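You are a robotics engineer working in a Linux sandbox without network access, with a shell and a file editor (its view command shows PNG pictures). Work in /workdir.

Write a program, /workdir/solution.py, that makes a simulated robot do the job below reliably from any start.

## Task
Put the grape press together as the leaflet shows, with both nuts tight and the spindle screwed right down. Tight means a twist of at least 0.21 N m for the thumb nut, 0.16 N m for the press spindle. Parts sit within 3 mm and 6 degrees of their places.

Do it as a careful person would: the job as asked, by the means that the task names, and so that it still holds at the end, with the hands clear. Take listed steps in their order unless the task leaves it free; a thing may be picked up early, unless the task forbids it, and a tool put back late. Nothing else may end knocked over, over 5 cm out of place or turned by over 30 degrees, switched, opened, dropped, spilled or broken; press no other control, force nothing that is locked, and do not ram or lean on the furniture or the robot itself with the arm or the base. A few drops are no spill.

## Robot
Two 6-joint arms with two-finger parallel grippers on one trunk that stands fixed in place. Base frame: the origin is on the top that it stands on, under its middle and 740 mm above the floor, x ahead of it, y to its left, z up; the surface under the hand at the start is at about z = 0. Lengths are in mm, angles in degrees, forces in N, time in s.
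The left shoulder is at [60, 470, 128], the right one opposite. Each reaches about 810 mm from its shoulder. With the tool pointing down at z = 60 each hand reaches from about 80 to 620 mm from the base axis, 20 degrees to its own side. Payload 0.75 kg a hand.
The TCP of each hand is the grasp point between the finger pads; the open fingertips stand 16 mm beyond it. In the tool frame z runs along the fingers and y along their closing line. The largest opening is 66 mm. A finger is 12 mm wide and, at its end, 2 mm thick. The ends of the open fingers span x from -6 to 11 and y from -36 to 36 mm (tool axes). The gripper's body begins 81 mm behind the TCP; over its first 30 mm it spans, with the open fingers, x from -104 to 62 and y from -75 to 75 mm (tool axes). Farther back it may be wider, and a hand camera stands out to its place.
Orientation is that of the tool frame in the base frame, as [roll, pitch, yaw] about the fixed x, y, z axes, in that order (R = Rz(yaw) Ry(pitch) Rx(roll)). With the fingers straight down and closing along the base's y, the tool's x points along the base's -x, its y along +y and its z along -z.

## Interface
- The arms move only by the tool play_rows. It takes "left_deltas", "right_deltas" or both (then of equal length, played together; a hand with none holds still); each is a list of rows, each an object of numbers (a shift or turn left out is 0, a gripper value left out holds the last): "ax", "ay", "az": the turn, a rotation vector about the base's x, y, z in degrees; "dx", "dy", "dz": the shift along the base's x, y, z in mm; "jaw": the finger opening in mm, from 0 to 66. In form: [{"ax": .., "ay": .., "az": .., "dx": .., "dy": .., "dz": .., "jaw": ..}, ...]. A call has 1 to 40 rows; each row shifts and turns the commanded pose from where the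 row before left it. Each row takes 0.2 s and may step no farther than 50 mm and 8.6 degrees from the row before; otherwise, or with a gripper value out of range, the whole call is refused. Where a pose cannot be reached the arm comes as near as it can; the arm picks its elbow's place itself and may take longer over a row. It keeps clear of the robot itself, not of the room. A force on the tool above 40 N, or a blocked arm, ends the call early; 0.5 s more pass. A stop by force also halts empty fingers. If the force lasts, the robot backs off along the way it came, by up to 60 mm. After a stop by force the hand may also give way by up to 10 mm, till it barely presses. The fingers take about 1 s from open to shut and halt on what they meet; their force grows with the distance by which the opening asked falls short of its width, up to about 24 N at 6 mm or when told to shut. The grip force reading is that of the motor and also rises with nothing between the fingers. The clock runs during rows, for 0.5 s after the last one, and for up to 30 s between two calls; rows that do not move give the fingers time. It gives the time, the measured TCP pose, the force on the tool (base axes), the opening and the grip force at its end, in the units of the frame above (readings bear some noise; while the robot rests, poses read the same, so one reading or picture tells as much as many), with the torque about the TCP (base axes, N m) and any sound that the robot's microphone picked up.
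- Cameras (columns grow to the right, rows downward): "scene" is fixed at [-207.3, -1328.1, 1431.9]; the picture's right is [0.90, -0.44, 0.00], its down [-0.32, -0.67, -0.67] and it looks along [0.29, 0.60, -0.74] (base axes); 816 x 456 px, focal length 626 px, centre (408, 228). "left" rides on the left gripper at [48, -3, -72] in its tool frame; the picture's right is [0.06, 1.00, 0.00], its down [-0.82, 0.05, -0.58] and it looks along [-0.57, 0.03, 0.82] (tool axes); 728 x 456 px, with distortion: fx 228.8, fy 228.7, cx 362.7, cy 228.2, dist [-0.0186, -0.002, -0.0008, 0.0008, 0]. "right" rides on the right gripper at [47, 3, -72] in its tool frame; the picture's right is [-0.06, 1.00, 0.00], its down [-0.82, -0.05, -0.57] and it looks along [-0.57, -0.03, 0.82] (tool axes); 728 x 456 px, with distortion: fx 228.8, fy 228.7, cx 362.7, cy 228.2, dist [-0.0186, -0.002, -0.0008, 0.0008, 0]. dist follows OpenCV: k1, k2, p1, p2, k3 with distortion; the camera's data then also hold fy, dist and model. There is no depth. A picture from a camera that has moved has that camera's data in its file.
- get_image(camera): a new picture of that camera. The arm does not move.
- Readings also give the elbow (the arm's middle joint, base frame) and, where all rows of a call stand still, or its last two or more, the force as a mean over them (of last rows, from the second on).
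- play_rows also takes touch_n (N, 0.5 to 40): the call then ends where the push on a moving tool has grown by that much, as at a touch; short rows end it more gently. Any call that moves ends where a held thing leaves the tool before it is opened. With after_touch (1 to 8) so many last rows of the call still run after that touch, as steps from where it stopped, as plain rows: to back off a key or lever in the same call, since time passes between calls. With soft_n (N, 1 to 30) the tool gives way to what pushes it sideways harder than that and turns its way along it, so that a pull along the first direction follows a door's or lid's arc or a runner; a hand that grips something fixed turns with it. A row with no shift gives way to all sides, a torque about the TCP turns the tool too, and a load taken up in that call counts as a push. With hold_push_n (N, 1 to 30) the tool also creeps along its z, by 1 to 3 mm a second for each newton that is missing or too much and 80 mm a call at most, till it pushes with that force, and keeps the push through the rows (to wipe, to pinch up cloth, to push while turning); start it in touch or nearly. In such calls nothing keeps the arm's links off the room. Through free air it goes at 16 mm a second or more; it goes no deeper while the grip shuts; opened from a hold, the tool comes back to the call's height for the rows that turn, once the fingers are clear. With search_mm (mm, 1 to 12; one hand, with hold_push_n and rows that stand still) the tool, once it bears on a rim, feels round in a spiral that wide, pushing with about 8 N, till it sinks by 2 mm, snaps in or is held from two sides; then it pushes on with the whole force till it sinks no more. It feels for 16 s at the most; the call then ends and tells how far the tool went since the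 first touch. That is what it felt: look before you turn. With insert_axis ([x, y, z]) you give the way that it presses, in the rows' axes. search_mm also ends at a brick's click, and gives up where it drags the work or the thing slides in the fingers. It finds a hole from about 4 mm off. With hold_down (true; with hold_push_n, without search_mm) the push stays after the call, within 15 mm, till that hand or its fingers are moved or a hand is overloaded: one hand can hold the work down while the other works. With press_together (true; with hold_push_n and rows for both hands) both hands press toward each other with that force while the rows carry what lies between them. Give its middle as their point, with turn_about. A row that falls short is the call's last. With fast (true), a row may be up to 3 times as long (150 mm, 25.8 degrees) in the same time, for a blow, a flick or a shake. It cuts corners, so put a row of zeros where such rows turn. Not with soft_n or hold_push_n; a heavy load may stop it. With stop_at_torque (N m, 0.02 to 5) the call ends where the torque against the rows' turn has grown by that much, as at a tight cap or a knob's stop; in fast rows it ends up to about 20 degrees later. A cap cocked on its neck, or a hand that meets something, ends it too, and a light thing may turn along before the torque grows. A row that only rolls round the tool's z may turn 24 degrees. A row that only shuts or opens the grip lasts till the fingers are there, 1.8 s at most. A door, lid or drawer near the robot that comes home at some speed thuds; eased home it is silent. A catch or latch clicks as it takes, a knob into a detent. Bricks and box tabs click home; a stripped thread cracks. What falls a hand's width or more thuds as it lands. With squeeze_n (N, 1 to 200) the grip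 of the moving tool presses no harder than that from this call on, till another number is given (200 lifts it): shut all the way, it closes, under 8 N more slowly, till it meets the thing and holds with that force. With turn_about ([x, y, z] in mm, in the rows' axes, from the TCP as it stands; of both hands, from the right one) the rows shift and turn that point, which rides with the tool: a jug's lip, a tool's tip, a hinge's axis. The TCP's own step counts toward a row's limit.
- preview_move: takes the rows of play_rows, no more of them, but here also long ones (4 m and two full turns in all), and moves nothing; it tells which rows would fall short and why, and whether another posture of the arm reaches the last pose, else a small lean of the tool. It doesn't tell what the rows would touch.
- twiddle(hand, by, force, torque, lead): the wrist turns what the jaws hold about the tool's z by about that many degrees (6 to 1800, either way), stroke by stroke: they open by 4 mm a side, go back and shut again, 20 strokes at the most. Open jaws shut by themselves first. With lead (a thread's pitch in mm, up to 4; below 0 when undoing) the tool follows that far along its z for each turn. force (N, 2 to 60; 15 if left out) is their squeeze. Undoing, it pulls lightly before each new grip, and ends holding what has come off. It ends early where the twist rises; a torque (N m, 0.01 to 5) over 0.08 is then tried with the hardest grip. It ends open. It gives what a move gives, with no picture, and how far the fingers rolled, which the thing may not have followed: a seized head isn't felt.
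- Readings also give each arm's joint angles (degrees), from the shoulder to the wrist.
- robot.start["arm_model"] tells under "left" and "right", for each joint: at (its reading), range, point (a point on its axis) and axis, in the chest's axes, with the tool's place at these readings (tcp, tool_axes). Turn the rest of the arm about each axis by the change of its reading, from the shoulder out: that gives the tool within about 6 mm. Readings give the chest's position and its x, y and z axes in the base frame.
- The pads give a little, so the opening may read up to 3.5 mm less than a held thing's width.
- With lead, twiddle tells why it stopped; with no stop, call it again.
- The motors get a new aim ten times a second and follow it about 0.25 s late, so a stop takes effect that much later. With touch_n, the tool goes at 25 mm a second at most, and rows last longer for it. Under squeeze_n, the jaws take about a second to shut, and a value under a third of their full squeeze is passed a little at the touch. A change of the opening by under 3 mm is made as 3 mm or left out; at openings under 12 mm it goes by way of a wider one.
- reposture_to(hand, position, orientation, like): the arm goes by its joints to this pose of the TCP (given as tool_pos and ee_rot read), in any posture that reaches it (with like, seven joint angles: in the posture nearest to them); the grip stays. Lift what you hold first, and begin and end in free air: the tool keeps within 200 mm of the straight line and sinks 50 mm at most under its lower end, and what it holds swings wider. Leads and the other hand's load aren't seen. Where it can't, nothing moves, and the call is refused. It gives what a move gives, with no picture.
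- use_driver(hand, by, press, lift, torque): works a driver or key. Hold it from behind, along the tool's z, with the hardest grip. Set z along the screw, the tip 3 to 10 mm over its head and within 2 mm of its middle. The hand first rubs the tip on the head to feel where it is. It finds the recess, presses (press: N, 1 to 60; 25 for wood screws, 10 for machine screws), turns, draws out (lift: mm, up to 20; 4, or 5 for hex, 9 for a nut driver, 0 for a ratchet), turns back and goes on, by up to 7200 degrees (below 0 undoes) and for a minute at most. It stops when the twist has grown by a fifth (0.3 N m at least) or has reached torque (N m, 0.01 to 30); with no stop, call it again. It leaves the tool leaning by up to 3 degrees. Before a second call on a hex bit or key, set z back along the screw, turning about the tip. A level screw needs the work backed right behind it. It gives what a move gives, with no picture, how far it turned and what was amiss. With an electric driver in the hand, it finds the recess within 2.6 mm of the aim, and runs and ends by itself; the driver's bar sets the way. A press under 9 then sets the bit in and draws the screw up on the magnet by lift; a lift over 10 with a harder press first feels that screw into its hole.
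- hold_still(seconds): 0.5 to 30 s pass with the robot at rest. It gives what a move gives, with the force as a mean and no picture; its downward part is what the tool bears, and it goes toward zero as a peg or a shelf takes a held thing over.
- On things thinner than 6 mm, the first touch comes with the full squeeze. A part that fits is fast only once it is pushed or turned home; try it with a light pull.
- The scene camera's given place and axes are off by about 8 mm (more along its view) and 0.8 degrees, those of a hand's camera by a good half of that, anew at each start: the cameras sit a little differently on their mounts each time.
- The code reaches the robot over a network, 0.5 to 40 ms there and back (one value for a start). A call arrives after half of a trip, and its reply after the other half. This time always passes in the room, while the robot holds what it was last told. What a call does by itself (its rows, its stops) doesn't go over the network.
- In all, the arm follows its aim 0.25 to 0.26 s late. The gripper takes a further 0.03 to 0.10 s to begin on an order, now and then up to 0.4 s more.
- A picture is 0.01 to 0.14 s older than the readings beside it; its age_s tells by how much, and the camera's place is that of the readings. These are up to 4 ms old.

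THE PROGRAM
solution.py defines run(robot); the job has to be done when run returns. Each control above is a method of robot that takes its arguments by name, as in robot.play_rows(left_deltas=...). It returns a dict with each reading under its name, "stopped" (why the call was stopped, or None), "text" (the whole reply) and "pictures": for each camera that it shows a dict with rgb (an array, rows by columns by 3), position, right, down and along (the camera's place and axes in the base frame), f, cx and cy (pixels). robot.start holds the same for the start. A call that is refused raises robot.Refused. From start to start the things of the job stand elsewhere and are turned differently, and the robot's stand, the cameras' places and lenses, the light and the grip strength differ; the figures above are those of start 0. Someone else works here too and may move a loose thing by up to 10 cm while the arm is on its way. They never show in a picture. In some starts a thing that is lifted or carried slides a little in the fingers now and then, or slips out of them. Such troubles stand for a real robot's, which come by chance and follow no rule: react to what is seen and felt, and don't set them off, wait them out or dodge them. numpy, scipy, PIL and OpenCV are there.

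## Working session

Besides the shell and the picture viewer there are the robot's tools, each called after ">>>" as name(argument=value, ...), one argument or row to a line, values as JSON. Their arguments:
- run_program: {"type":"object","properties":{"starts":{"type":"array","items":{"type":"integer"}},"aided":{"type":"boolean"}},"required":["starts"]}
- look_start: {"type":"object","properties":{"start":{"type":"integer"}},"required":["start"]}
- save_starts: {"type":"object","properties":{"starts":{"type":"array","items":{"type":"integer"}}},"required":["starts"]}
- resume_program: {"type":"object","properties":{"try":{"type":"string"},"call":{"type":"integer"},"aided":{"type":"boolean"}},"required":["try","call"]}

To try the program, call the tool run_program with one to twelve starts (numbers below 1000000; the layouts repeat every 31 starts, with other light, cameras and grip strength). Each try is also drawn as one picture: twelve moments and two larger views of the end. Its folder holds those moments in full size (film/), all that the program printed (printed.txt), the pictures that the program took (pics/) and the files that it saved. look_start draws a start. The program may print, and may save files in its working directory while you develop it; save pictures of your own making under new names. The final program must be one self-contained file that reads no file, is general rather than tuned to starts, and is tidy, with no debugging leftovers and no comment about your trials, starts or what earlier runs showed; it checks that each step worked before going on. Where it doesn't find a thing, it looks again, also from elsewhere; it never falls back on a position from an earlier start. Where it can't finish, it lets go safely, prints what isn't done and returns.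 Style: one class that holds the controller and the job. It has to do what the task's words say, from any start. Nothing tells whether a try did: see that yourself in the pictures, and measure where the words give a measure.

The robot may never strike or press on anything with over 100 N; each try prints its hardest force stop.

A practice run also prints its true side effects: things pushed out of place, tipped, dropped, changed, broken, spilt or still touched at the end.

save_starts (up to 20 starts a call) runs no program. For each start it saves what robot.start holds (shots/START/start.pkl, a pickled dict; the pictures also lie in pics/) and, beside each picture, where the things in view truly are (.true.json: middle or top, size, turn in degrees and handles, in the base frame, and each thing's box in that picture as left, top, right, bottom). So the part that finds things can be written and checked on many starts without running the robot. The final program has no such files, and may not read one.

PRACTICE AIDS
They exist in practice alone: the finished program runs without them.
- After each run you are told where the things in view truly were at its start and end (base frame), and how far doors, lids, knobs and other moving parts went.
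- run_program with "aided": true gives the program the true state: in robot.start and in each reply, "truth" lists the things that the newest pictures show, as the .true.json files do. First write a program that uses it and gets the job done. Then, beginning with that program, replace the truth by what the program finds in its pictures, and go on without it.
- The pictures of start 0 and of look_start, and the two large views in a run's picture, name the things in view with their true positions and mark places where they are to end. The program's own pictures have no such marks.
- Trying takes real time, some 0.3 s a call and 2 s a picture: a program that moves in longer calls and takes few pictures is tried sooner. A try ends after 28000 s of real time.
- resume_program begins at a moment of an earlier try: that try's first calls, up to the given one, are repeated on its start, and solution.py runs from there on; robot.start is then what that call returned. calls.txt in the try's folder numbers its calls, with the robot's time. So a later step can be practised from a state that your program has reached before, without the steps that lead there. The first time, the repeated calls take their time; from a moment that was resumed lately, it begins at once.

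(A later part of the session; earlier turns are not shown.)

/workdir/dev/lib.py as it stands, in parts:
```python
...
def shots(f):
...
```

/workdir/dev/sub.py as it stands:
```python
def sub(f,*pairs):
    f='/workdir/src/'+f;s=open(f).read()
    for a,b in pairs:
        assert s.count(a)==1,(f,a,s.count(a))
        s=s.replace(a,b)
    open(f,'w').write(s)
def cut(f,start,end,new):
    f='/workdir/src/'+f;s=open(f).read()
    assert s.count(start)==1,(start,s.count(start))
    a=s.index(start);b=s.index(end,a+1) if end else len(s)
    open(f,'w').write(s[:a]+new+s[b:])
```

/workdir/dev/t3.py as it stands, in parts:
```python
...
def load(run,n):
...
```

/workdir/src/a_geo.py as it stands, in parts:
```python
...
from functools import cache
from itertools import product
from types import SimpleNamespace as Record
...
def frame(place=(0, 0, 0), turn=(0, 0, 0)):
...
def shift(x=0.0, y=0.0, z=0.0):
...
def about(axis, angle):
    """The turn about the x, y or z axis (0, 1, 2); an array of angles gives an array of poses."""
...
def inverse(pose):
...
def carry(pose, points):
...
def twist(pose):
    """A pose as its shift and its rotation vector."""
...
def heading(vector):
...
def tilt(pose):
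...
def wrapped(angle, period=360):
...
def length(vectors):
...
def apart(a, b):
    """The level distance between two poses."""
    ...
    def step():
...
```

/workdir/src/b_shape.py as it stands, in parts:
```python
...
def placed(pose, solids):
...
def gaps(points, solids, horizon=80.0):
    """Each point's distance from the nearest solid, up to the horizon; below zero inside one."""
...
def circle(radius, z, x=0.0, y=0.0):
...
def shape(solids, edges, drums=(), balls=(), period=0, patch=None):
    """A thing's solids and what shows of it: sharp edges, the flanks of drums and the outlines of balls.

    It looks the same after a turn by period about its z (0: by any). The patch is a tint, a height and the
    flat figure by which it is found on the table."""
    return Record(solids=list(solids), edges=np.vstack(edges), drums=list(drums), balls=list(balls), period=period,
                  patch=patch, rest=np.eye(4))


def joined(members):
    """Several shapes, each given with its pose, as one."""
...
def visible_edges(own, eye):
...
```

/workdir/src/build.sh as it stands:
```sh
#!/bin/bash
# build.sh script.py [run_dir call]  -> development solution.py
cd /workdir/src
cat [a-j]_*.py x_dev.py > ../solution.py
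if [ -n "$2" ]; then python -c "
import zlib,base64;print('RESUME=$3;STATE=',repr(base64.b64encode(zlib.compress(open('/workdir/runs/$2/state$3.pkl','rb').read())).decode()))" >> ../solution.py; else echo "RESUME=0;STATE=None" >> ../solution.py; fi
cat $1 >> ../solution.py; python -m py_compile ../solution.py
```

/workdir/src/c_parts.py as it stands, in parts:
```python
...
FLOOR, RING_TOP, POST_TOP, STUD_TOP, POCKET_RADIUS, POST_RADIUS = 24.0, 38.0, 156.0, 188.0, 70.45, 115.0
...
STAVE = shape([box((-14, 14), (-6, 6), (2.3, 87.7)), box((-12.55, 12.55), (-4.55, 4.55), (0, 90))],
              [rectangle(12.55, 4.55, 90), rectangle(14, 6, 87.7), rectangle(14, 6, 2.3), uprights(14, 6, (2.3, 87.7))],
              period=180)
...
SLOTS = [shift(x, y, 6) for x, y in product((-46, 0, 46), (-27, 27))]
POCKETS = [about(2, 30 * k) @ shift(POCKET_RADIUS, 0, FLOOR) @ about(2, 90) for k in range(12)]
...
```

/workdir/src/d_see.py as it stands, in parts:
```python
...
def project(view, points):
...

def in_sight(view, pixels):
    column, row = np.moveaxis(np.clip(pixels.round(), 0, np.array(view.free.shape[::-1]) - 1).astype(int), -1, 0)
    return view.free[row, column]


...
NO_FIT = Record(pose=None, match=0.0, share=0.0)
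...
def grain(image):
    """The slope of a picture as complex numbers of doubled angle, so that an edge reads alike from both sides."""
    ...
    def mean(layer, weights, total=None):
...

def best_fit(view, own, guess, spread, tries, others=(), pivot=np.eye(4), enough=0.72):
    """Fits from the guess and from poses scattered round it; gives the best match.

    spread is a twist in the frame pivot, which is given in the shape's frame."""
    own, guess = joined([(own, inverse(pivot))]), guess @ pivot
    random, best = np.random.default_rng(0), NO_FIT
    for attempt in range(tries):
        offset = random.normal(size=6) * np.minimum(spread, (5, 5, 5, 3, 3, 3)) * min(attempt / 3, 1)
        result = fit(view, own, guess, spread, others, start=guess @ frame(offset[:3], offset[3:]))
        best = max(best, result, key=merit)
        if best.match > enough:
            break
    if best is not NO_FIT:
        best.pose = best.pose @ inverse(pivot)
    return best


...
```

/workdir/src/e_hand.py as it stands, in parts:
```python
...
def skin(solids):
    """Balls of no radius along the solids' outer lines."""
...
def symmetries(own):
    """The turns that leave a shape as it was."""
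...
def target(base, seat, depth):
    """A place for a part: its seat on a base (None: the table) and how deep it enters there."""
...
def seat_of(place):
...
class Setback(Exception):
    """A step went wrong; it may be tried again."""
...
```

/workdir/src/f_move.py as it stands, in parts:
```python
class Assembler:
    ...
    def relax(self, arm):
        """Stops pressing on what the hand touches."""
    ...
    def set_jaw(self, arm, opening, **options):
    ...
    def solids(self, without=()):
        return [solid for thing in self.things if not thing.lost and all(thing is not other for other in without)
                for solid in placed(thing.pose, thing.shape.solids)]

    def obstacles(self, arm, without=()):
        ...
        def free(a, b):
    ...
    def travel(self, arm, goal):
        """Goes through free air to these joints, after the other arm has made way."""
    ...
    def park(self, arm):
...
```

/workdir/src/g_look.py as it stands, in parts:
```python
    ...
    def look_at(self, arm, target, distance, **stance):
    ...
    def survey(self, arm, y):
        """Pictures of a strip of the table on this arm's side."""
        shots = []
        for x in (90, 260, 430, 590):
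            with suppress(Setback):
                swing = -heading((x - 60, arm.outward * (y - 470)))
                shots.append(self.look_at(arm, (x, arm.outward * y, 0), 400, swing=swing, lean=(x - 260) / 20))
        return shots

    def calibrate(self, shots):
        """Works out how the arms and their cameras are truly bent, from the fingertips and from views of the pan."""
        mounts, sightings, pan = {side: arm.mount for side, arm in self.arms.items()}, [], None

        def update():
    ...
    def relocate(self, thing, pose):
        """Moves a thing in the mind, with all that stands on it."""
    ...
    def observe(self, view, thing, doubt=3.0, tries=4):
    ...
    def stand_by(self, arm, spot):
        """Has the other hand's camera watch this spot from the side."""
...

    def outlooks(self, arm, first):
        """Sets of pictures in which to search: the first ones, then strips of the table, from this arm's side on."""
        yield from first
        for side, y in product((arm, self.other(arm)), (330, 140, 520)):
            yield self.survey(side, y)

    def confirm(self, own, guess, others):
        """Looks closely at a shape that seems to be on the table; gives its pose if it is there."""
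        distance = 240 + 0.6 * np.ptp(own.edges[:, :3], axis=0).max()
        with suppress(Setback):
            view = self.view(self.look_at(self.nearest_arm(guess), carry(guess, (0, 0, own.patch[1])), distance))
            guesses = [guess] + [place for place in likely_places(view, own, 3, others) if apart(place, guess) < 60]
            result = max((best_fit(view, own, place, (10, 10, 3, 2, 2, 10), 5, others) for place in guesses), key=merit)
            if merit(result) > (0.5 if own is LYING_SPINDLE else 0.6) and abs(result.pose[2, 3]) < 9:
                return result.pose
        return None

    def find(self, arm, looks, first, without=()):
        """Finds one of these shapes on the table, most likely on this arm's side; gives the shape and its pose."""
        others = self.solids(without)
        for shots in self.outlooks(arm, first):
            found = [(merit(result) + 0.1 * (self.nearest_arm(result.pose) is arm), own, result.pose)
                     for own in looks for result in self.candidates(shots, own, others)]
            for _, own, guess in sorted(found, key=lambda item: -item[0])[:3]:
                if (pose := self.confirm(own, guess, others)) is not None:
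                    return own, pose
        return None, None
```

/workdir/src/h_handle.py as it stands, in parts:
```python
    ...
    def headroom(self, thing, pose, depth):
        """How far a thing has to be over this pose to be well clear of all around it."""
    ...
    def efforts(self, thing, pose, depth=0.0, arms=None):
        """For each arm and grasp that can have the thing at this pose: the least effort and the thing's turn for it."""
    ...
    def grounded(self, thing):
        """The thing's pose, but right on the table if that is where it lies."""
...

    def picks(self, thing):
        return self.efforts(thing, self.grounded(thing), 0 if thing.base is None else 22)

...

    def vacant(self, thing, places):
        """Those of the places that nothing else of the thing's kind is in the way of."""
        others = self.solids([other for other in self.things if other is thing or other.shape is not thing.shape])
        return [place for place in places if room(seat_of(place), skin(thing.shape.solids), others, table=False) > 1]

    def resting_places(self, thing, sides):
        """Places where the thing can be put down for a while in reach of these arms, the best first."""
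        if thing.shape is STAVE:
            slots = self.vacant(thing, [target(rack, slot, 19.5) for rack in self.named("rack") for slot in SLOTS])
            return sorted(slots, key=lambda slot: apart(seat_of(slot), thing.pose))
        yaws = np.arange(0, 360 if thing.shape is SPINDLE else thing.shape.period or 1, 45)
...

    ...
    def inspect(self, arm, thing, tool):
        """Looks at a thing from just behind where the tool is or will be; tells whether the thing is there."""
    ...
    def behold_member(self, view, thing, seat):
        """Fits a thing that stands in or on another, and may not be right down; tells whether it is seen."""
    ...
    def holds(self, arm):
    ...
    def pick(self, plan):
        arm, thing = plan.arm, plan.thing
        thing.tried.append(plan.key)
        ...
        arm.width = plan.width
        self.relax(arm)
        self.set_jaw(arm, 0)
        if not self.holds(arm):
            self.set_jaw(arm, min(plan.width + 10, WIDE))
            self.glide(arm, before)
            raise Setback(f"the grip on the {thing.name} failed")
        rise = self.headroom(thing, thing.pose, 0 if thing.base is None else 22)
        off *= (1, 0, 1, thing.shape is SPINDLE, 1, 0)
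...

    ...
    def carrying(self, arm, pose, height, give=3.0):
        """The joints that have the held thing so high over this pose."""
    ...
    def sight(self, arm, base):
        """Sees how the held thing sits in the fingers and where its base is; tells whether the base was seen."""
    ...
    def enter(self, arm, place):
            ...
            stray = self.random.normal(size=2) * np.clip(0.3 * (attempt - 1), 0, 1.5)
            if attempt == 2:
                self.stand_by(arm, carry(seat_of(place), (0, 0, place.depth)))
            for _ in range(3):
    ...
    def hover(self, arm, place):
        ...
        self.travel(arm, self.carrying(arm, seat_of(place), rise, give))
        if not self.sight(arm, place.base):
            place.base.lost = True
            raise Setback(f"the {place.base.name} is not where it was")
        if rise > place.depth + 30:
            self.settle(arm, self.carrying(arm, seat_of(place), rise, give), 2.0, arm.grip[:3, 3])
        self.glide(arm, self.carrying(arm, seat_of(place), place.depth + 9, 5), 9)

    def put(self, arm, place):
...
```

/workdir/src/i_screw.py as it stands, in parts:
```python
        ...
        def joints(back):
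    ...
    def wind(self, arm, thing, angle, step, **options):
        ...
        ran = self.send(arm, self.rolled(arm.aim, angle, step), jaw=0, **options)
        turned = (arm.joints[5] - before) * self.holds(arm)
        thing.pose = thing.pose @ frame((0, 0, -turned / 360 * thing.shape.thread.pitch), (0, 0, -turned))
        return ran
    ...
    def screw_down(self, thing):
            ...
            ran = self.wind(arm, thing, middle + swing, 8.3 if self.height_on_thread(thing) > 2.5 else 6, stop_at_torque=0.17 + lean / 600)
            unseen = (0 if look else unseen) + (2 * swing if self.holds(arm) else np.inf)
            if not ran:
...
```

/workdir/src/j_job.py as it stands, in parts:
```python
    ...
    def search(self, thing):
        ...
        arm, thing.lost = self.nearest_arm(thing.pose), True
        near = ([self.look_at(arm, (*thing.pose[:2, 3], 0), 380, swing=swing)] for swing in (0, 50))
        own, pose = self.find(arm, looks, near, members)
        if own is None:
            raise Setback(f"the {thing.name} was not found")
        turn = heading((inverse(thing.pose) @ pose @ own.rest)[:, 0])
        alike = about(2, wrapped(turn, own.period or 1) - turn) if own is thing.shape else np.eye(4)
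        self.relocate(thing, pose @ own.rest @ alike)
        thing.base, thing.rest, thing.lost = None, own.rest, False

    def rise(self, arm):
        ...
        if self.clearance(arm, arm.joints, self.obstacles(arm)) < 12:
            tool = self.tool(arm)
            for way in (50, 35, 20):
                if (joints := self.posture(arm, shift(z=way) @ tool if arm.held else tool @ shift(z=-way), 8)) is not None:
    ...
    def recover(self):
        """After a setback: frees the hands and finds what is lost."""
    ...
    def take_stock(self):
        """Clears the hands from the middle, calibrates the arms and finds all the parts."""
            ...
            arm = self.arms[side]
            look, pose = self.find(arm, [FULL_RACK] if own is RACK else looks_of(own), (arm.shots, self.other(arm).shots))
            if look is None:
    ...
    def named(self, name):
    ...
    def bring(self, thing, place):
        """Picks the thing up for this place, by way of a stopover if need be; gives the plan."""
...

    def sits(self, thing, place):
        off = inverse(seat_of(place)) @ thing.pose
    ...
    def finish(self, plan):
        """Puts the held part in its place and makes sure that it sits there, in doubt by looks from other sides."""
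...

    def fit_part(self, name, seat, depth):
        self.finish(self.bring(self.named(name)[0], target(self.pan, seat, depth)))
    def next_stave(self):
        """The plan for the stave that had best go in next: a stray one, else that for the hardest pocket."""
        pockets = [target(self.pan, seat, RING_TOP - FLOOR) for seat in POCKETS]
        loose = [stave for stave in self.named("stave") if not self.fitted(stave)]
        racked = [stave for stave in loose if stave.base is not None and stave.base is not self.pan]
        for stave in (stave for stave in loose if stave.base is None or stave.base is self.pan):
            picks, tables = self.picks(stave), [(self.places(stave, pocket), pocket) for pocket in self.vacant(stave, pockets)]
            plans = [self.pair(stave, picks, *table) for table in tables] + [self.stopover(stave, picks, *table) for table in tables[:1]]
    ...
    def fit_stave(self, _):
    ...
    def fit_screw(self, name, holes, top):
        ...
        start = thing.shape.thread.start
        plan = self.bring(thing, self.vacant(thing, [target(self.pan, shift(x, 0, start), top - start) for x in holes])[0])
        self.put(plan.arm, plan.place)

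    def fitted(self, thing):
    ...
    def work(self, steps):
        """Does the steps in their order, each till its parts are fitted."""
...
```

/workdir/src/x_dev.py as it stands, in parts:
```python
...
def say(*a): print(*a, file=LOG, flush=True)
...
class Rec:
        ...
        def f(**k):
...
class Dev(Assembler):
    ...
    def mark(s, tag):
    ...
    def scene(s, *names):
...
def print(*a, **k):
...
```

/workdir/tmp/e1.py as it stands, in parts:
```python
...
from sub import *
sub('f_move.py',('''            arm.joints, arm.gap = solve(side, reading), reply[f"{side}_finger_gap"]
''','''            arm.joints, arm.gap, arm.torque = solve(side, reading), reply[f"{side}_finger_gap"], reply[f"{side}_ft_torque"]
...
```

>>> resume_program(
  try="030_start0",
  call=658,
  aided=true,
)

```text
start 0: the program ran to its end; ended at 1595 s after 258 calls; force stops 0; side effects: none; picture: runs/038_start0/film.png
truly, at the start (base frame, mm): grape press pan middle [370.0, -117.0, 94.0], turned -95.0 degrees; drain board middle [478.0, -384.0, 17.0], turned 18.0 degrees; oak stave middle [191.0, 150.0, 51.0], turned -55.0 degrees; oak stave middle [218.0, 112.0, 51.0], turned -55.0 degrees; oak stave middle [244.0, 75.0, 51.0], turned -55.0 degrees; oak stave middle [235.0, 181.0, 51.0], turned -55.0 degrees; oak stave middle [262.0, 143.0, 51.0], turned -55.0 degrees; oak stave middle [288.0, 106.0, 51.0], turned -55.0 degrees; oak stave middle [293.0, -326.0, 51.0], turned -78.0 degrees; oak stave middle [303.0, -370.0, 51.0], turned -78.0 degrees; oak stave middle [313.0, -415.0, 51.0], turned -78.0 degrees; oak stave middle [346.0, -314.0, 51.0], turned -78.0 degrees; oak stave middle [356.0, -359.0, 51.0], turned -78.0 degrees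; oak stave middle [366.0, -404.0, 51.0], turned -78.0 degrees; basket hoop middle [458.0, 128.0, 9.0], turned -90.0 degrees; pressing plate middle [428.0, -632.0, 43.0], turned 34.0 degrees
truly, at the end (base frame, mm): grape press pan middle [370.0, -117.0, 94.0], turned -95.0 degrees; oak stave middle [191.0, 150.0, 51.0], turned -55.0 degrees; oak stave middle [218.0, 112.0, 51.0], turned -55.0 degrees; oak stave middle [244.0, 75.0, 51.0], turned -55.0 degrees; oak stave middle [235.0, 181.0, 51.0], turned -55.0 degrees; oak stave middle [262.0, 143.0, 51.0], turned -55.0 degrees; oak stave middle [288.0, 106.0, 51.0], turned -55.0 degrees; oak stave middle [293.0, -326.0, 51.0], turned -78.0 degrees; oak stave middle [303.0, -370.0, 51.0], turned -78.0 degrees; oak stave middle [313.0, -415.0, 51.0], turned -78.0 degrees; oak stave middle [346.0, -314.0, 51.0], turned -78.0 degrees; oak stave middle [356.0, -359.0, 51.0], turned -78.0 degrees; oak stave middle [366.0, -404.0, 51.0], turned -78.0 degrees; basket hoop middle [458.0, 128.0, 9.0], turned -90.0 degrees; pressing plate middle [381.0, -119.0, 83.0], turned 96.0 degrees; press crossbar middle [380.0, -118.0, 164.0], turned 85.0 degrees
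Setback: the spindle did not come free.
```

```bash
cd /workdir/dev; ./lg 038 | cut -c1-200
```

```text
658 pick spindle right at [ 253.9 -573.8   10.7] w 9 tilt 26 cost 7.8 to [170.  -50.   13.2]
668   gap 9.2
670   sight True grip change [-1.1  0.2  0.3 -0.1  2.4  0.1] on base  tilt 89.5
672   height 0.9 of 0 off [-0.3 -1.2] F [1.5, 1.3, 8] gap 9.2
675 pick spindle right at [170.  -50.   13.2] w 9 tilt 142 cost 4.5 to [ 386.6 -117.9  140.3]
689 play_rows stopped in row 5 (right hand): the held thing left the tool; the commanded pose is now the | stopped in row 5 (right hand): the held thing left the tool; th
!! Setback: the spindle did not come free.
689 RECOVER
== trouble call 689 t=1033 cpu=6
692 reposture_to  | 
== recovered call 698 t=1050 cpu=11
698 pick spindle right at [150.1 -59.4  12.3] w 9 tilt 142 cost 3.5 to [ 386.6 -117.9  140.3]
712   gap 9.2
714   sight True grip change [ 0.3  0.1 -0.1 -1.   2.2  0.4] on base [ -0.3  -0.6 201.4  -0.8   0.3   1.4] tilt 0.9
716   sight True grip change [ 0.1 -0.   0.5  0.1  1.7  0.2] on base [  1.4  -0.9 190.    0.3  -0.9  -0.1] tilt 0.9
723   line_up 7 calls; miss [-0.3  0.2 -0. ] ang [ 0.4 -0.8 -0.2] 
724   height 41.0 of 38.5 off [1.  2.4] F [-5.8, -3.9, 2.3] gap 9.2
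725   height 41.1 of 38.5 off [1.7 4.7] F [-8.5, -4.4, 3.9] gap 9.2
727   sight True grip change [ 0.2  0.  -0.1  1.3  2.   0.3] on base [  0.9   0.8 194.    1.3  -0.   -0. ] tilt 1.2
731   line_up 4 calls; miss [-0.3 -0.1 -0.4] ang [ 0.2 -0.7  0.5] 
732   height 34.0 of 38.5 off [-0.1  0.8] F [-2.6, -3.8, -2.1] gap 9.2
733   height 30.5 of 38.5 off [0.2 2.3] F [-0.3, -2, 0.9] gap 9.2
734   height -0.3 of 38.5 off [-0.1  3. ] F [0.4, -1.2, 4] gap 9.2
== on spindle call 737 t=1101 cpu=14
737 stance right 0
744   gauge [  0.3  -0.2 139.1] change [-0.1 -0.1]
746   gauge [  0.3  -0.2 138.6] change [-0.6  0.1]
749   wind 55>93 True twist 0.05 tips [  0.9   1.8 199.1] F [-7.4, -6.4, -3.1] T [0.23, -0.25, 0.05] g 26.2
752   wind -86>93 True twist 0.05 tips [  1.    1.5 199.2] F [4.6, 1.9, -0.2] T [-0.18, -0.08, 0.05] g 26.2
755   wind -86>93 True twist 0.05 tips [  1.7   1.9 198.9] F [8.7, 4.2, 3.9] T [-0.08, 0.07, 0.05] g 26.2
757   gauge [  0.3  -0.2 136.5] change [-0.   0.3]
759   wind -88>93 True twist 0.04 tips [  0.4   0.7 198.6] F [-1.7, -5.1, -1.5] T [0.13, -0.25, 0.04] g 26.2
762   wind -86>93 True twist 0.05 tips [  0.4   0.5 196.8] F [-3.5, -6.3, -5.9] T [0.27, -0.33, 0.05] g 26.2
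765   wind -86>93 True twist 0.03 tips [  0.7   1.1 196.6] F [3.1, 0.7, 3.1] T [-0.04, -0.05, 0.03] g 26.2
767   gauge [  0.3  -0.2 133.8] change [ 0.5 -0.8]
769   wind -86>94 True twist 0.06 tips [  0.4   0.6 196.9] F [1.6, -1.9, -0.6] T [0.04, -0.1, 0.06] g 26.2
772   wind -86>94 True twist 0.01 tips [  0.2   0.6 195.3] F [1.4, -1, 0.7] T [-0.01, -0.16, 0.01] g 26.2
775   wind -86>93 True twist 0.11 tips [  0.6   0.6 194.4] F [0.6, -2.1, -0.7] T [0.17, -0.29, 0.11] g 26.2
777   gauge [  0.3  -0.2 131.7] change [ 0.8 -1.5]
780   wind -86>93 True twist 0.07 tips [  0.3   0.7 194.3] F [0.5, -1.2, 0.3] T [-0.08, -0.12, 0.07] g 26.2
783   wind -86>93 True twist 0.09 tips [  1.3   1.6 193.7] F [4.5, 0, 1.7] T [0.24, -0.25, 0.09] g 26.2
786   wind -86>93 True twist 0.02 tips [  0.9   1.  193.6] F [-0.2, -3.2, 0.5] T [0.12, -0.22, 0.02] g 26.2
788   gauge [  0.4  -0.2 128.7] change [-0.  -2.5]
790 play_rows stopped in row 25 (right hand): the torque grew by the amount asked; the commanded pose is | stopped in row 25 (right hand): the torque grew by the amount a
790   wind -84>53 False twist -0.20 tips [ -0.6  -0.4 192. ] F [4.1, 4, 5.5] T [-0.21, 0.22, -0.2] g 26.2
793   gauge [  0.4  -0.2 129.5] change [ 1.3 -0. ]
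803   wind 49>52 True twist 0.20 tips [  0.2   0.7 196.8] F [0.1, 2.1, -0.1] T [0.06, -0.27, 0.2] g 26.2
804   wind 52>55 True twist 0.28 tips [  0.1   0.3 196.8] F [3.6, 6.2, 0.3] T [0.02, 0.1, 0.28] g 26.2
805   wind 55>59 True twist 0.30 tips [  0.    0.2 196.7] F [2.4, 3.8, -0.4] T [0.07, -0.25, 0.3] g 26.2
806   wind 59>62 True twist 0.37 tips [ -0.   -0.1 196.7] F [6.2, 6.8, 1.7] T [0.03, 0.04, 0.37] g 26.2
== spindle call 809 t=1323 cpu=18
== on thumb nut call 810 t=1323 cpu=18
810 stance right 16
811 reposture_to  | 
817   gauge [-114.1    1.3  178.2] change [1.9 5. ]
820   gauge [-114.1    1.3  178.2] change [-0.4  3.2]
824   wind -36>34 True twist 0.11 tips [-116.7    3.2  182.8] F [7, 7.5, 4.9] T [-0.15, -0.08, 0.07] g 27.7
826   wind -36>34 True twist 0.12 tips [-116.9    2.8  182.7] F [-1.5, -3.9, 0.5] T [-0.03, -0.24, 0.07] g 29.7
828   wind -36>34 True twist 0.13 tips [-116.8    2.8  183.8] F [0.1, -2.6, -0.5] T [-0.21, -0.15, 0.07] g 27.7
830   wind -35>34 True twist 0.10 tips [-116.2    2.6  183.7] F [8.8, 10.3, 11.1] T [-0.44, 0.07, 0.05] g 29.7
832   wind -36>34 True twist 0.13 tips [-116.6    2.5  183.6] F [-3.4, -5, -0.7] T [-0.16, -0.11, 0.09] g 27.7
834   wind -36>34 True twist 0.12 tips [-116.3    3.1  186.3] F [4.3, 2.6, 7.5] T [-0.49, -0.07, 0.03] g 29.5
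836   gauge [-114.1    1.2  176.4] change [-0.3  2.7]
837   wind -36>34 True twist 0.13 tips [-116.6    2.9  182.6] F [-4.8, -7, 0] T [-0.08, -0.33, 0.05] g 27.7
839   wind -35>34 True twist 0.10 tips [-116.4    2.2  181.5] F [-7.4, -11.1, -4.5] T [0.01, -0.29, 0.04] g 29.7
841   wind -36>34 True twist 0.12 tips [-116.5    2.5  181.5] F [-0.6, -1.9, 0.2] T [-0.15, -0.24, 0.05] g 27.7
843   wind -35>34 True twist 0.09 tips [-116.6    2.3  180.7] F [-4, -5.8, 0.3] T [-0.07, -0.24, 0.03] g 29.7
845   wind -36>34 True twist 0.13 tips [-116.4    2.6  181.7] F [-1.3, -3.1, -0.2] T [-0.04, -0.31, 0.06] g 27.7
847   wind -36>34 True twist 0.06 tips [-116.3    2.3  182.3] F [-8.6, -12.3, -7] T [-0.01, -0.35, -0.01] g 29.7
849   gauge [-114.1    1.2  175.3] change [0.3 2.9]
850   wind -35>34 True twist 0.14 tips [-116.5    2.9  181.5] F [6.9, 9.1, 9.6] T [-0.5, -0.01, 0.06] g 27.7
852   wind -35>35 True twist 0.10 tips [-116.6    2.5  181.7] F [4.6, 6.5, 6.6] T [-0.45, 0.1, 0.05] g 29.7
854   wind -36>34 True twist 0.09 tips [-116.5    2.6  180.6] F [6.5, 7.3, 4.7] T [-0.42, -0.09, 0.01] g 27.7
856   wind -35>34 True twist 0.14 tips [-116.6    2.9  182.4] F [2.7, 0.8, 1.6] T [-0.14, -0.16, 0.09] g 29.5
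858   wind -35>34 True twist 0.09 tips [-116.1    2.6  182.3] F [-0.3, -3.4, 0.3] T [0.02, -0.29, 0.04] g 27.5
861   wind -36>34 True twist 0.14 tips [-115.5    1.   180.4] F [7.3, 11, 11.3] T [-0.6, 0.01, 0.05] g 29.7
863   gauge [-114.1    1.2  173.9] change [ 0.3 -2.9]
864   wind -35>34 True twist 0.10 tips [-116.5    0.6  178.9] F [-4.2, -6.6, 0] T [-0.07, -0.38, 0.01] g 27.7
866   wind -36>34 True twist 0.09 tips [-116.5    0.6  178.6] F [-3.3, -5.1, 0] T [-0.08, -0.31, 0.02] g 29.7
868   wind -35>35 True twist 0.07 tips [-116.4    0.8  179.4] F [2, 2.1, -0.1] T [-0.26, -0.11, 0.01] g 27.7
870   wind -36>34 True twist 0.13 tips [-115.6   -0.1  180.7] F [0.1, -1.2, 2.1] T [-0.39, -0.1, 0.05] g 27.5
872   wind -36>34 True twist 0.08 tips [-116.2    0.5  181.9] F [-2, -4.8, 0.6] T [-0.08, -0.24, 0.02] g 29.3
877   wind -36>34 True twist 0.11 tips [-117.5    2.4  178.2] F [6.9, 9.7, 10.2] T [-0.47, 0.12, 0.06] g 27.7
879   gauge [-114.1    1.2  172.4] change [-0.  -0.3]
880   wind -36>34 True twist 0.13 tips [-117.2    2.7  179.3] F [-5, -7.5, 0.5] T [-0.07, -0.34, 0.05] g 29.7
882   wind -35>34 True twist 0.15 tips [-117.2    3.   180.6] F [-4, -5.6, 0.6] T [-0.11, -0.34, 0.06] g 27.5
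884   wind -35>34 True twist 0.11 tips [-117.1    2.5  179.7] F [2.3, 0.7, 3.9] T [-0.13, -0.15, 0.06] g 29.7
886   wind -36>34 True twist 0.09 tips [-117.     2.5  181.3] F [0.1, 0, 1.6] T [-0.04, -0.15, 0.05] g 27.5
888   wind -36>34 True twist 0.01 tips [-116.7    2.5  181.1] F [-0.1, -2, 0.2] T [-0.26, 0.05, -0.02] g 29.3
892   wind -36>34 True twist 0.08 tips [-116.4    0.8  178.2] F [1, 2.7, 0.1] T [-0.33, -0.1, 0.01] g 27.7
894   gauge [-114.2    1.2  169.9] change [-1.   0.8]
895   wind -36>34 True twist 0.05 tips [-114.9    1.4  180.1] F [3.4, 4.2, 5] T [-0.33, 0.11, 0.02] g 29.3
898 play_rows stopped in row 13 (right hand): the torque grew by the amount asked; the commanded pose is | stopped in row 13 (right hand): the torque grew by the amount a
898   wind -35>33 False twist -0.06 tips [-114.4    1.2  179.4] F [-0.4, -0.7, 0.1] T [-0.06, 0.05, -0.06] g 27.5
901   gauge [-114.2    1.2  169.1] change [-0.3  0.1]
911   wind -11>-9 True twist 0.35 tips [-114.4    1.3  178.1] F [3.3, 4.7, 0.5] T [-0.25, -0.09, 0.31] g 27.5
912   wind -9>-6 True twist 0.41 tips [-114.3    1.3  178.1] F [2.7, 2.4, 0.6] T [-0.1, -0.02, 0.41] g 27.5
== thumb nut call 915 t=1595 cpu=23
== end call 916 t=1595 cpu=23
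```

```bash
cd /workdir/dev
python - <<'E'
from sub import *
sub('d_see.py',('''def best_fit(view''','''def edge_distances(view, known):
    """For each of eight directions, each pixel's distance from an edge that the known shape does not explain."""
    image, explained = cv2.GaussianBlur(view.image, (0, 0), 0.8), np.zeros(view.free.shape, np.uint8)
    for pixel in project(view, visible_edges(known, view.eye)[:, :3]):
        cv2.circle(explained, pixel.round().astype(int).tolist(), 2, 1, -1)
    edges, angle = (cv2.Canny(image.astype(np.uint8), 16, 32) > 0) & view.free & (explained == 0), np.angle(grain(image))
    return np.array([cv2.distanceTransform(1 - np.uint8(edges & (np.cos(angle - way * np.pi / 4) > 0.8)), cv2.DIST_L2, 3)
                     for way in range(8)])


def fallen(own, last, solids, random, count=40000):
    """Poses in which a shape may have come down from its last one: straight below, or any way up on what is around."""
    body = random.choice(skin(own.solids)[:, :3], 60)
    grid = np.mgrid[-270:270:3, -270:270:3, 0:1].reshape(3, -1).T + last[:3, 3] * (1, 1, 0)
    skyline = np.zeros(len(grid))
    for pose, half, bore in solids:
        under = gaps(grid + (0, 0, pose[2, 3]), [(pose, half, bore)]) < -2
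        skyline = np.maximum(skyline, under * (pose[2, 3] + np.abs(pose[2, :3]) @ half))
    poses = np.tile(np.eye(4), (count, 1, 1))
    poses[:, :3, :3] = Rotation.from_quat(random.normal(size=(count, 4))).as_matrix()
    poses[:, :2, 3] = last[:2, 3] + random.normal(size=(count, 2)) * 55 - carry(poses, body).mean(1)[:, :2]
    points = carry(poses, body)
    cells = np.clip((points[..., :2] - grid[0, :2]) / 3 + 0.5, 0, 179).astype(int) @ (180, 1)
    poses[:, 2, 3] = (skyline[cells] - points[..., 2]).max(1)
    return np.vstack([poses, [shift(z=-drop) @ last for drop in range(0, 150, 2)]])


def climb(views, own, poses, random):
    """Shifts the best of many poses till the shape's edges meet those of the views; gives a few that differ."""
    centre = shift(*own.edges[:, :3].mean(0))
    edges = random.choice(np.vstack([visible_edges(own, 200 * np.array(eye)) for eye in product((-1, 1), repeat=3)]), 50)

    def scores(trials, blur):
        total = 0
        for view in views:
            pixels = project(view, carry(trials, edges[:, :3]))
            x, y = np.moveaxis(project(view, carry(trials, edges[:, :3] + edges[:, 3:])) - pixels, -1, 0)
            way = np.round(np.arctan2(x, -y) * 8 / np.pi).astype(int) % 8
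            total += np.exp(-view.distances[(way, *cell(view, pixels))] / blur).mean(-1)
        return total

    for count, blur in ((500, 9), (300, 7), (200, 5), (140, 4), (100, 3), (80, 2.5), (60, 2), (60, 1.5)):
        poses = poses[np.argsort(-scores(poses, blur))[:count]]
        steps = [frame(step[:3], 1.4 * step[3:]) for step in random.normal(size=(24, 6)) * blur * np.linspace(0, 0.8, 24)[:, None]]
        trials = poses[:, None] @ centre @ steps @ inverse(centre)
        poses = trials[np.arange(count), scores(trials, blur).argmax(1)]
    chosen = []
    for pose in poses[np.argsort(-scores(poses, blur))]:
        if all(length((pose @ centre - other @ centre)[:3, 3]) > 8 for other in chosen):
            chosen.append(pose)
    return chosen[:6]


def best_fit(view'''),
('''def in_sight(view, pixels):
    column, row = np.moveaxis(np.clip(pixels.round(), 0, np.array(view.free.shape[::-1]) - 1).astype(int), -1, 0)
    return view.free[row, column]
''','''def cell(view, pixels):
    """The row and column of each pixel, or of the nearest one in the picture."""
    return tuple(np.moveaxis(np.clip(pixels[..., ::-1].round(), 0, np.array(view.free.shape) - 1).astype(int), -1, 0))


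def in_sight(view, pixels):
    return view.free[cell(view, pixels)]
'''))
cut('g_look.py','    def outlooks(','    def confirm(','''    def surveys(self, arm):
        """Sets of pictures of the whole table, strip by strip, from this arm's side on."""
        for side, y in product((arm, self.other(arm)), (330, 140, 520)):
            yield self.survey(side, y)

''')
sub('g_look.py',('def find(self, arm, looks, first, without=()):','def find(self, arm, looks, outlooks, without=()):'),
('''"""Finds one of these shapes on the table, most likely on this arm's side; gives the shape and its pose."""''',
 '''"""Finds one of these shapes on the table, by sets of pictures and most likely on this arm's side; gives it and its pose."""'''),
('for shots in self.outlooks(arm, first):','for shots in outlooks:'),
('''        return None, None
''','''        return None, None

    def find_stray(self, thing, shots):
        """Finds a thing that fell and does not lie flat on the table; gives its shape and its pose."""
        views, near = list(map(self.view, shots)), [other for other in self.things if not other.lost and apart(other.pose, thing.pose) < 330]
        for view in views:
            for other in (other for other in near if other.base is None):
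                self.observe(view, other)
            view.distances = edge_distances(view, joined([(other.shape, other.pose) for other in near or [self.pan]]))
        found, others = [], self.solids()
        for guess in climb(views, thing.shape, fallen(thing.shape, thing.pose, others, self.random), self.random) if views else ():
            results = sorted((best_fit(view, thing.shape, guess, (3, 3, 3, 4, 4, 4), 5, others) for view in views), key=merit)
            if results[-1] is not NO_FIT and self.vacant(thing, [target(None, results[-1].pose, 0)], -4):
                found.append((sum(map(merit, results[-2:])), results[-1].pose))
        score, pose = max(found, key=lambda item: item[0], default=(0, None))
        return (thing.shape, pose) if score > 1.0 else (None, None)
'''))
sub('h_handle.py',('def vacant(self, thing, places):','def vacant(self, thing, places, margin=1):'),('others, table=False) > 1]','others, table=False) > margin]'),
('''        return self.efforts(thing, self.grounded(thing), 0 if thing.base is None else 22)''','''        return self.efforts(thing, self.grounded(thing), self.sunk(thing))'''),
('''    def picks(self, thing):''','''    def sunk(self, thing):
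        """How deep a loose thing may stand in another."""
        return 0 if abs((self.grounded(thing) @ inverse(thing.rest))[2, 3]) < 1 else 22

    def picks(self, thing):'''),
('''rise = self.headroom(thing, thing.pose, 0 if thing.base is None else 22)''','''rise = self.headroom(thing, thing.pose, self.sunk(thing))'''))
sub('a_geo.py',('from itertools import product','from itertools import chain, product'))
sub('j_job.py',('''        near = ([self.look_at(arm, (*thing.pose[:2, 3], 0), 380, swing=swing)] for swing in (0, 50))
        own, pose = self.find(arm, looks, near, members)
        if own is None:
''','''        shots = []
        for swing in (0, 65, -65):
            with suppress(Setback):
                shots.append(self.look_at(arm, (*thing.pose[:2, 3], 20), 330, swing=swing, lean=10))
        own, pose = self.find(arm, looks, [shots], members)
        if own is None and not members:
            own, pose = self.find_stray(thing, shots)
        if own is None:
            own, pose = self.find(arm, looks, self.surveys(arm), members)
        if own is None:
'''),
('''        turn = heading((inverse(thing.pose) @ pose @ own.rest)[:, 0])
        alike = about(2, wrapped(turn, own.period or 1) - turn) if own is thing.shape else np.eye(4)
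        self.relocate(thing, pose @ own.rest @ alike)
        thing.base, thing.rest, thing.lost = None, own.rest, False
''','''        turn = min(symmetries(thing.shape), key=lambda turn: length(twist(inverse(thing.pose) @ pose @ own.rest @ turn)[3:]))
        self.relocate(thing, pose @ own.rest @ turn)
        thing.base, thing.rest, thing.lost = None, own.rest @ turn, False
'''),
('(arm.shots, self.other(arm).shots))','chain((arm.shots, self.other(arm).shots), self.surveys(arm)))'))
cut('j_job.py','    def sits(','    def fit_part(','''    def finish(self, plan, slack=3.5):
        """Puts the held part in its place and makes sure that it sits there, in doubt by looks from other sides."""
        arm, thing, place = plan.arm, plan.thing, plan.place

        def sits():
            off = inverse(seat_of(place)) @ thing.pose
            return seen and length(off[:3, 3]) < slack and tilt(off) < slack + 1

        self.put(arm, place)
        seen = self.inspect(arm, thing, self.tool(arm))
        for looker, swing in ((arm, 50), (self.other(arm), 0), (arm, -50)):
            if sits():
                break
            with suppress(Setback):
                view = self.view(self.look_at(looker, carry(seat_of(place), (0, 0, 50)), 230, swing=swing, lean=25))
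                seen |= bool(self.observe(view, self.pan, 8, 10)) and self.behold_member(view, thing, seat_of(place))
        if not sits():
            thing.base, thing.lost = None, not seen
            raise Setback(f"the {thing.name} does not sit in its place")
        thing.pose, thing.firm = seat_of(place), thing.shape.thread is None

''')
sub('j_job.py',('''        loose = [stave for stave in self.named("stave") if not self.fitted(stave)]
        racked = [stave for stave in loose if stave.base is not None and stave.base is not self.pan]
        for stave in (stave for stave in loose if stave.base is None or stave.base is self.pan):
''','''        racked = [stave for stave in self.named("stave") if stave.base is not None and stave.base is not self.pan]
        for stave in (stave for stave in self.named("stave") if stave.base is None):
'''),
('''        plan = self.bring(thing, self.vacant(thing, [target(self.pan, shift(x, 0, start), top - start) for x in holes])[0])
        self.put(plan.arm, plan.place)
''','''        self.finish(self.bring(thing, self.vacant(thing, [target(self.pan, shift(x, 0, start), top - start) for x in holes])[0]), 6)
'''))
sub('b_shape.py',('patch=patch, rest=np.eye(4))','patch=patch, rest=np.eye(4), thread=None)'))
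sub('i_screw.py',('''        turned = (arm.joints[5] - before) * self.holds(arm)
''','''        if not self.holds(arm):
            raise Setback(f"the fingers slid off the {thing.name}")
        turned = arm.joints[5] - before
'''),('''            if not self.holds(arm):
                break
''',''),('''(2 * swing if self.holds(arm) else np.inf)''','2 * swing'))
sub('j_job.py',('''            tool = self.tool(arm)
            for way''','''            self.relax(arm)
            tool = self.tool(arm)
            for way'''))
E
cd ../src; cat > s3.py <<'E'
MOST_SETBACKS = 2
def script(d):
    if not STATE: d.take_stock(); d.mark('stock')
    CUR.n = 1
    d.work(d.steps()[:1])
    rng = np.random.default_rng(int(abs(d.pan.pose[0, 3])))
    for k, (rise, side, over_pan) in enumerate(((30, 3, 0), (60, 6, 0), (100, 20, 0), (25, 0, 1), (45, 10, 0))):
        try:
            plan = d.next_stave(); d.pick(plan); arm, thing = plan.arm, plan.thing
            pose = seat_of(plan.place) @ shift(0, 25, 20) if over_pan else shift(z=6 - thing.pose[2, 3]) @ thing.pose
            d.travel(arm, d.carrying(arm, shift(*rng.normal(size=2) * side) @ pose, rise, 10))
            d.set_jaw(arm, arm.width + 5); d.robot.hold_still(seconds=1); d.set_jaw(arm, 0); say('DROPPED', k, (d.tool(arm) @ arm.grip)[:3, 3]); d.scene('stave')
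            d.recover(); say('FOUND', twist(thing.pose @ shift(z=45)), 'tilt', tilt(thing.pose))
            for _ in range(3):
                if thing.base is None:
                    try: d.fit_stave(None)
                    except Setback as e: say('!!', e); d.recover()
        except Setback as e:
            say('!! GIVEN UP', e); d.mark('given up')
            for t in d.things[:]:
                if t.lost: d.things[:] = [o for o in d.things if o is not t]
            d.recover()
E
cat > s1.py <<'E'
MOST_SETBACKS = 4
def script(d):
    if not STATE: d.take_stock(); d.mark('stock')
    CUR.n = 1
    d.work(d.steps())
    for a in d.arms.values(): d.park(a)
    d.scene('pan', 'stave', 'hoop', 'plate', 'bar', 'drain')
E
./build.sh s1.py; cd ../dev; cat > t4.py <<'E'
from t3 import *
R=Run('023_start1'); d=load('023_start1',sorted(int(f.split('state')[-1][:-4]) for f in glob.glob(R.dir+'/state*.pkl'))[0])
print([(n,m['side']) for n,m in R.meta.items()][:48])
views=[R.view(n) for n in R.meta if n<90]
rack=d.named('rack')[0]
def sees(v):
    p=project(v,carry(rack.pose,np.array([[0,0,50.]])));return in_sight(v,p)[0] and length(v.eye-rack.pose[:3,3])<480
views=sorted([v for v in views if sees(v)],key=lambda v:length(project(v,carry(rack.pose,(0,0,50)))-(364,120)))[:3];print([v.n for v in views])
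d.view=lambda v:v
for st in [s for s in d.named('stave') if s.base is rack][:3]:
    true=st.pose.copy(); st.base=None; st.lost=True; st.pose=shift(20,-30,80)@true; t=time.time()
    own,pose=d.find_stray(st,views); print(None if pose is None else twist(inverse(true@shift(z=45))@pose@shift(z=45)),time.time()-t)
    st.base=rack; st.lost=False; st.pose=true
E
python t4.py
```

```text
[(8, 'left'), (10, 'left'), (12, 'left'), (14, 'left'), (17, 'right'), (19, 'right'), (21, 'right'), (23, 'right'), (26, 'left'), (28, 'left'), (30, 'left'), (32, 'left'), (34, 'left'), (36, 'left'), (38, 'left'), (40, 'left'), (43, 'right'), (45, 'right'), (47, 'right'), (49, 'right'), (51, 'right'), (53, 'right'), (55, 'right'), (57, 'right'), (59, 'right'), (62, 'left'), (64, 'left'), (66, 'left'), (68, 'left'), (70, 'left'), (73, 'right'), (75, 'right'), (77, 'right'), (79, 'right'), (81, 'right'), (84, 'right'), (91, 'right'), (93, 'right'), (103, 'right'), (105, 'right'), (108, 'right'), (115, 'right'), (117, 'right'), (126, 'right'), (128, 'right'), (131, 'right'), (137, 'right'), (139, 'right')]
[59, 19, 17]
[ -0.35  -2.87  22.33   0.1  179.     2.19] 5.250716686248779
[  -0.07   -8.8    21.77 -172.83    5.36   -1.26] 5.73200798034668
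[  0.11  -0.95  21.53 177.86   0.38   1.2 ] 5.820937871932983
```

```bash
cd /workdir/dev; python - <<'E'
from sub import *
sub('g_look.py',('''        found, others = [], self.solids()
        for guess in climb(views, thing.shape, fallen(thing.shape, thing.pose, others, self.random), self.random) if views else ():
''','''        found, others = [], self.solids()
        holes = self.vacant(thing, self.slots() + self.pockets()) if thing.shape is STAVE else []
        guesses = [seat for seat in map(seat_of, holes) if apart(seat, thing.pose) < 50]
        for guess in guesses + climb(views, thing.shape, fallen(thing.shape, thing.pose, others, self.random), self.random):
'''))
sub('h_handle.py',('''            slots = self.vacant(thing, [target(rack, slot, 19.5) for rack in self.named("rack") for slot in SLOTS])
            return sorted(slots, key''','''            return sorted(self.vacant(thing, self.slots()), key'''),
('''    def vacant(self''','''    def slots(self):
        return [target(rack, slot, 19.5) for rack in self.named("rack") for slot in SLOTS]

    def pockets(self):
        return [target(self.pan, seat, RING_TOP - FLOOR) for seat in POCKETS]

    def vacant(self'''))
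sub('j_job.py',('''        pockets = [target(self.pan, seat, RING_TOP - FLOOR) for seat in POCKETS]
''','''        pockets = self.pockets()
'''),('if own is None and not members:','if own is None and shots and not members:'))
E
python t4.py; cd ../src; ./build.sh s1.py
```

```text
[(8, 'left'), (10, 'left'), (12, 'left'), (14, 'left'), (17, 'right'), (19, 'right'), (21, 'right'), (23, 'right'), (26, 'left'), (28, 'left'), (30, 'left'), (32, 'left'), (34, 'left'), (36, 'left'), (38, 'left'), (40, 'left'), (43, 'right'), (45, 'right'), (47, 'right'), (49, 'right'), (51, 'right'), (53, 'right'), (55, 'right'), (57, 'right'), (59, 'right'), (62, 'left'), (64, 'left'), (66, 'left'), (68, 'left'), (70, 'left'), (73, 'right'), (75, 'right'), (77, 'right'), (79, 'right'), (81, 'right'), (84, 'right'), (91, 'right'), (93, 'right'), (103, 'right'), (105, 'right'), (108, 'right'), (115, 'right'), (117, 'right'), (126, 'right'), (128, 'right'), (131, 'right'), (137, 'right'), (139, 'right')]
[59, 19, 17]
[ -0.35  -2.87  22.33   0.1  179.     2.19] 5.869956731796265
[-0.04 -0.08  0.5   0.2  -0.03 -0.1 ] 5.684931039810181
[ 0.21 -1.47  0.71 -1.45 -0.46 -0.1 ] 5.529480457305908
```

```bash
cd /workdir/dev; python - <<'E'
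from sub import *
sub('j_job.py',('''for stave in (stave for stave in self.named("stave") if stave.base is None):''','''for stave in (stave for stave in self.named("stave") if stave.base is None or stave.base is self.pan and not stave.firm):'''),
('self.find(arm, looks, [shots], members)','self.find(arm, looks, [shots], [thing] + members)'),
('self.find(arm, looks, self.surveys(arm), members)','self.find(arm, looks, self.surveys(arm), [thing] + members)'))
sub('f_move.py',('''        return [solid for thing in self.things if not thing.lost and all(thing is not other for other in without)
                for solid in placed(thing.pose, thing.shape.solids)]
''','''        things = [thing for thing in self.things if not thing.lost or thing.name in ("pan", "rack")]
        return [solid for thing in things if all(thing is not other for other in without) for solid in placed(thing.pose, thing.shape.solids)]
'''))
sub('h_handle.py',('''        if not self.sight(arm, place.base):
            place.base.lost = True
            raise Setback(f"the {place.base.name} is not where it was")
''','''        if not self.sight(arm, place.base):
            self.stand_by(arm, carry(seat_of(place), (0, 0, place.depth)))
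            if not self.sight(arm, place.base):
                place.base.lost = True
                raise Setback(f"the {place.base.name} is not where it was")
'''),
('''            if attempt == 2:
''','''            if attempt == 2 and not self.other(arm).watching:
'''))
E
cd ../src; ./build.sh s1.py
```

```text
(no output)
```

>>> run_program(
  starts=[2,3],
  aided=true,
)

```text
start 2: the program ran to its end; ended at 700 s after 507 calls; force stops 0; side effects: none; picture: runs/039_start2/film.png
truly, at the start (base frame, mm): grape press pan middle [287.0, 41.0, 94.0], turned -175.0 degrees; drain board middle [399.0, -166.0, 17.0], turned -97.0 degrees; oak stave middle [203.0, 314.0, 51.0], turned -75.0 degrees; oak stave middle [216.0, 269.0, 51.0], turned -75.0 degrees; oak stave middle [228.0, 225.0, 51.0], turned -75.0 degrees; oak stave middle [256.0, 328.0, 51.0], turned -75.0 degrees; oak stave middle [268.0, 284.0, 51.0], turned -75.0 degrees; oak stave middle [280.0, 239.0, 51.0], turned -75.0 degrees; oak stave middle [245.0, -195.0, 51.0], turned -90.0 degrees; oak stave middle [245.0, -241.0, 51.0], turned -90.0 degrees; oak stave middle [245.0, -287.0, 51.0], turned -90.0 degrees; oak stave middle [299.0, -195.0, 51.0], turned -90.0 degrees; oak stave middle [299.0, -241.0, 51.0], turned -90.0 degrees; oak stave middle [299.0, -287.0, 51.0], turned -90.0 degrees; basket hoop middle [451.0, 320.0, 9.0], turned 88.0 degrees; pressing plate middle [492.0, -361.0, 43.0], turned -104.0 degrees
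truly, at the end (base frame, mm): grape press pan middle [287.0, 41.0, 94.0], turned -175.0 degrees; drain board middle [288.0, 31.0, 41.0], turned -77.0 degrees; oak stave middle [203.0, 314.0, 51.0], turned -75.0 degrees; oak stave middle [215.0, 269.0, 51.0], turned -75.0 degrees; oak stave middle [228.0, 225.0, 51.0], turned -75.0 degrees; oak stave middle [358.0, 36.0, 69.0], turned -86.0 degrees; oak stave middle [268.0, 284.0, 51.0], turned -75.0 degrees; oak stave middle [225.0, 59.0, 69.0], turned -115.0 degrees; oak stave middle [245.0, -195.0, 51.0], turned -90.0 degrees; oak stave middle [245.0, -241.0, 51.0], turned -90.0 degrees; oak stave middle [285.0, -39.0, 54.0], turned 59.0 degrees; oak stave middle [231.0, -10.0, 69.0], turned -55.0 degrees; oak stave middle [299.0, -241.0, 51.0], turned -90.0 degrees; oak stave middle [218.0, 24.0, 69.0], turned 95.0 degrees; basket hoop middle [451.0, 320.0, 9.0], turned 88.0 degrees; pressing plate middle [492.0, -361.0, 43.0], turned -104.0 degrees
Setback: the stave does not sit in its place.
Setback: the grip on the stave failed.
Setback: the grip on the stave failed.
Setback: the grip on the stave failed.
Setback: the grip on the stave failed.
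FAILED 507 Setback('the grip on the stave failed')

start 3: the program ran to its end; ended at 1312 s after 995 calls; force stops 0; side effects: gp nut is still touched; picture: runs/039_start3/film.png
truly, at the start (base frame, mm): grape press pan middle [308.0, 81.0, 94.0], turned 179.0 degrees; drain board middle [410.0, -125.0, 17.0], turned -83.0 degrees; oak stave middle [185.0, 352.0, 51.0], turned -127.0 degrees; oak stave middle [157.0, 316.0, 51.0], turned -127.0 degrees; oak stave middle [129.0, 279.0, 51.0], turned -127.0 degrees; oak stave middle [228.0, 319.0, 51.0], turned -127.0 degrees; oak stave middle [200.0, 283.0, 51.0], turned -127.0 degrees; oak stave middle [172.0, 246.0, 51.0], turned -127.0 degrees; oak stave middle [251.0, -89.0, 51.0], turned -86.0 degrees; oak stave middle [254.0, -135.0, 51.0], turned -86.0 degrees; oak stave middle [258.0, -181.0, 51.0], turned -86.0 degrees; oak stave middle [305.0, -85.0, 51.0], turned -86.0 degrees; oak stave middle [308.0, -131.0, 51.0], turned -86.0 degrees; oak stave middle [311.0, -177.0, 51.0], turned -86.0 degrees; basket hoop middle [363.0, 313.0, 9.0], turned 1.0 degrees; pressing plate middle [374.0, -385.0, 43.0], turned -74.0 degrees
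truly, at the end (base frame, mm): grape press pan middle [308.0, 81.0, 94.0], turned 179.0 degrees; oak stave middle [308.0, 140.0, 69.0], turned -1.0 degrees; oak stave middle [273.0, 131.0, 69.0], turned 29.0 degrees; oak stave middle [344.0, 130.0, 69.0], turned -31.0 degrees; oak stave middle [378.0, 69.0, 69.0], turned -91.0 degrees; oak stave middle [238.0, 71.0, 69.0], turned 90.0 degrees; oak stave middle [248.0, 105.0, 69.0], turned -121.0 degrees; oak stave middle [368.0, 34.0, 69.0], turned -121.0 degrees; oak stave middle [307.0, 1.0, 69.0], turned 179.0 degrees; oak stave middle [370.0, 105.0, 69.0], turned -61.0 degrees; oak stave middle [342.0, 9.0, 69.0], turned -150.0 degrees; oak stave middle [273.0, 10.0, 69.0], turned 149.0 degrees; oak stave middle [247.0, 36.0, 69.0], turned -61.0 degrees; basket hoop middle [309.0, 69.0, 109.0], turned -93.0 degrees; pressing plate middle [309.0, 72.0, 83.0], turned 2.0 degrees; press crossbar middle [309.0, 69.0, 164.0], turned -1.0 degrees
Setback: no free way for the arm.
Setback: no free way for the arm.
Setback: the stave does not go in.
Setback: no free way for the arm.
FAILED 995 TypeError('Dev.finish() takes 2 positional arguments but 3 were given')
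```

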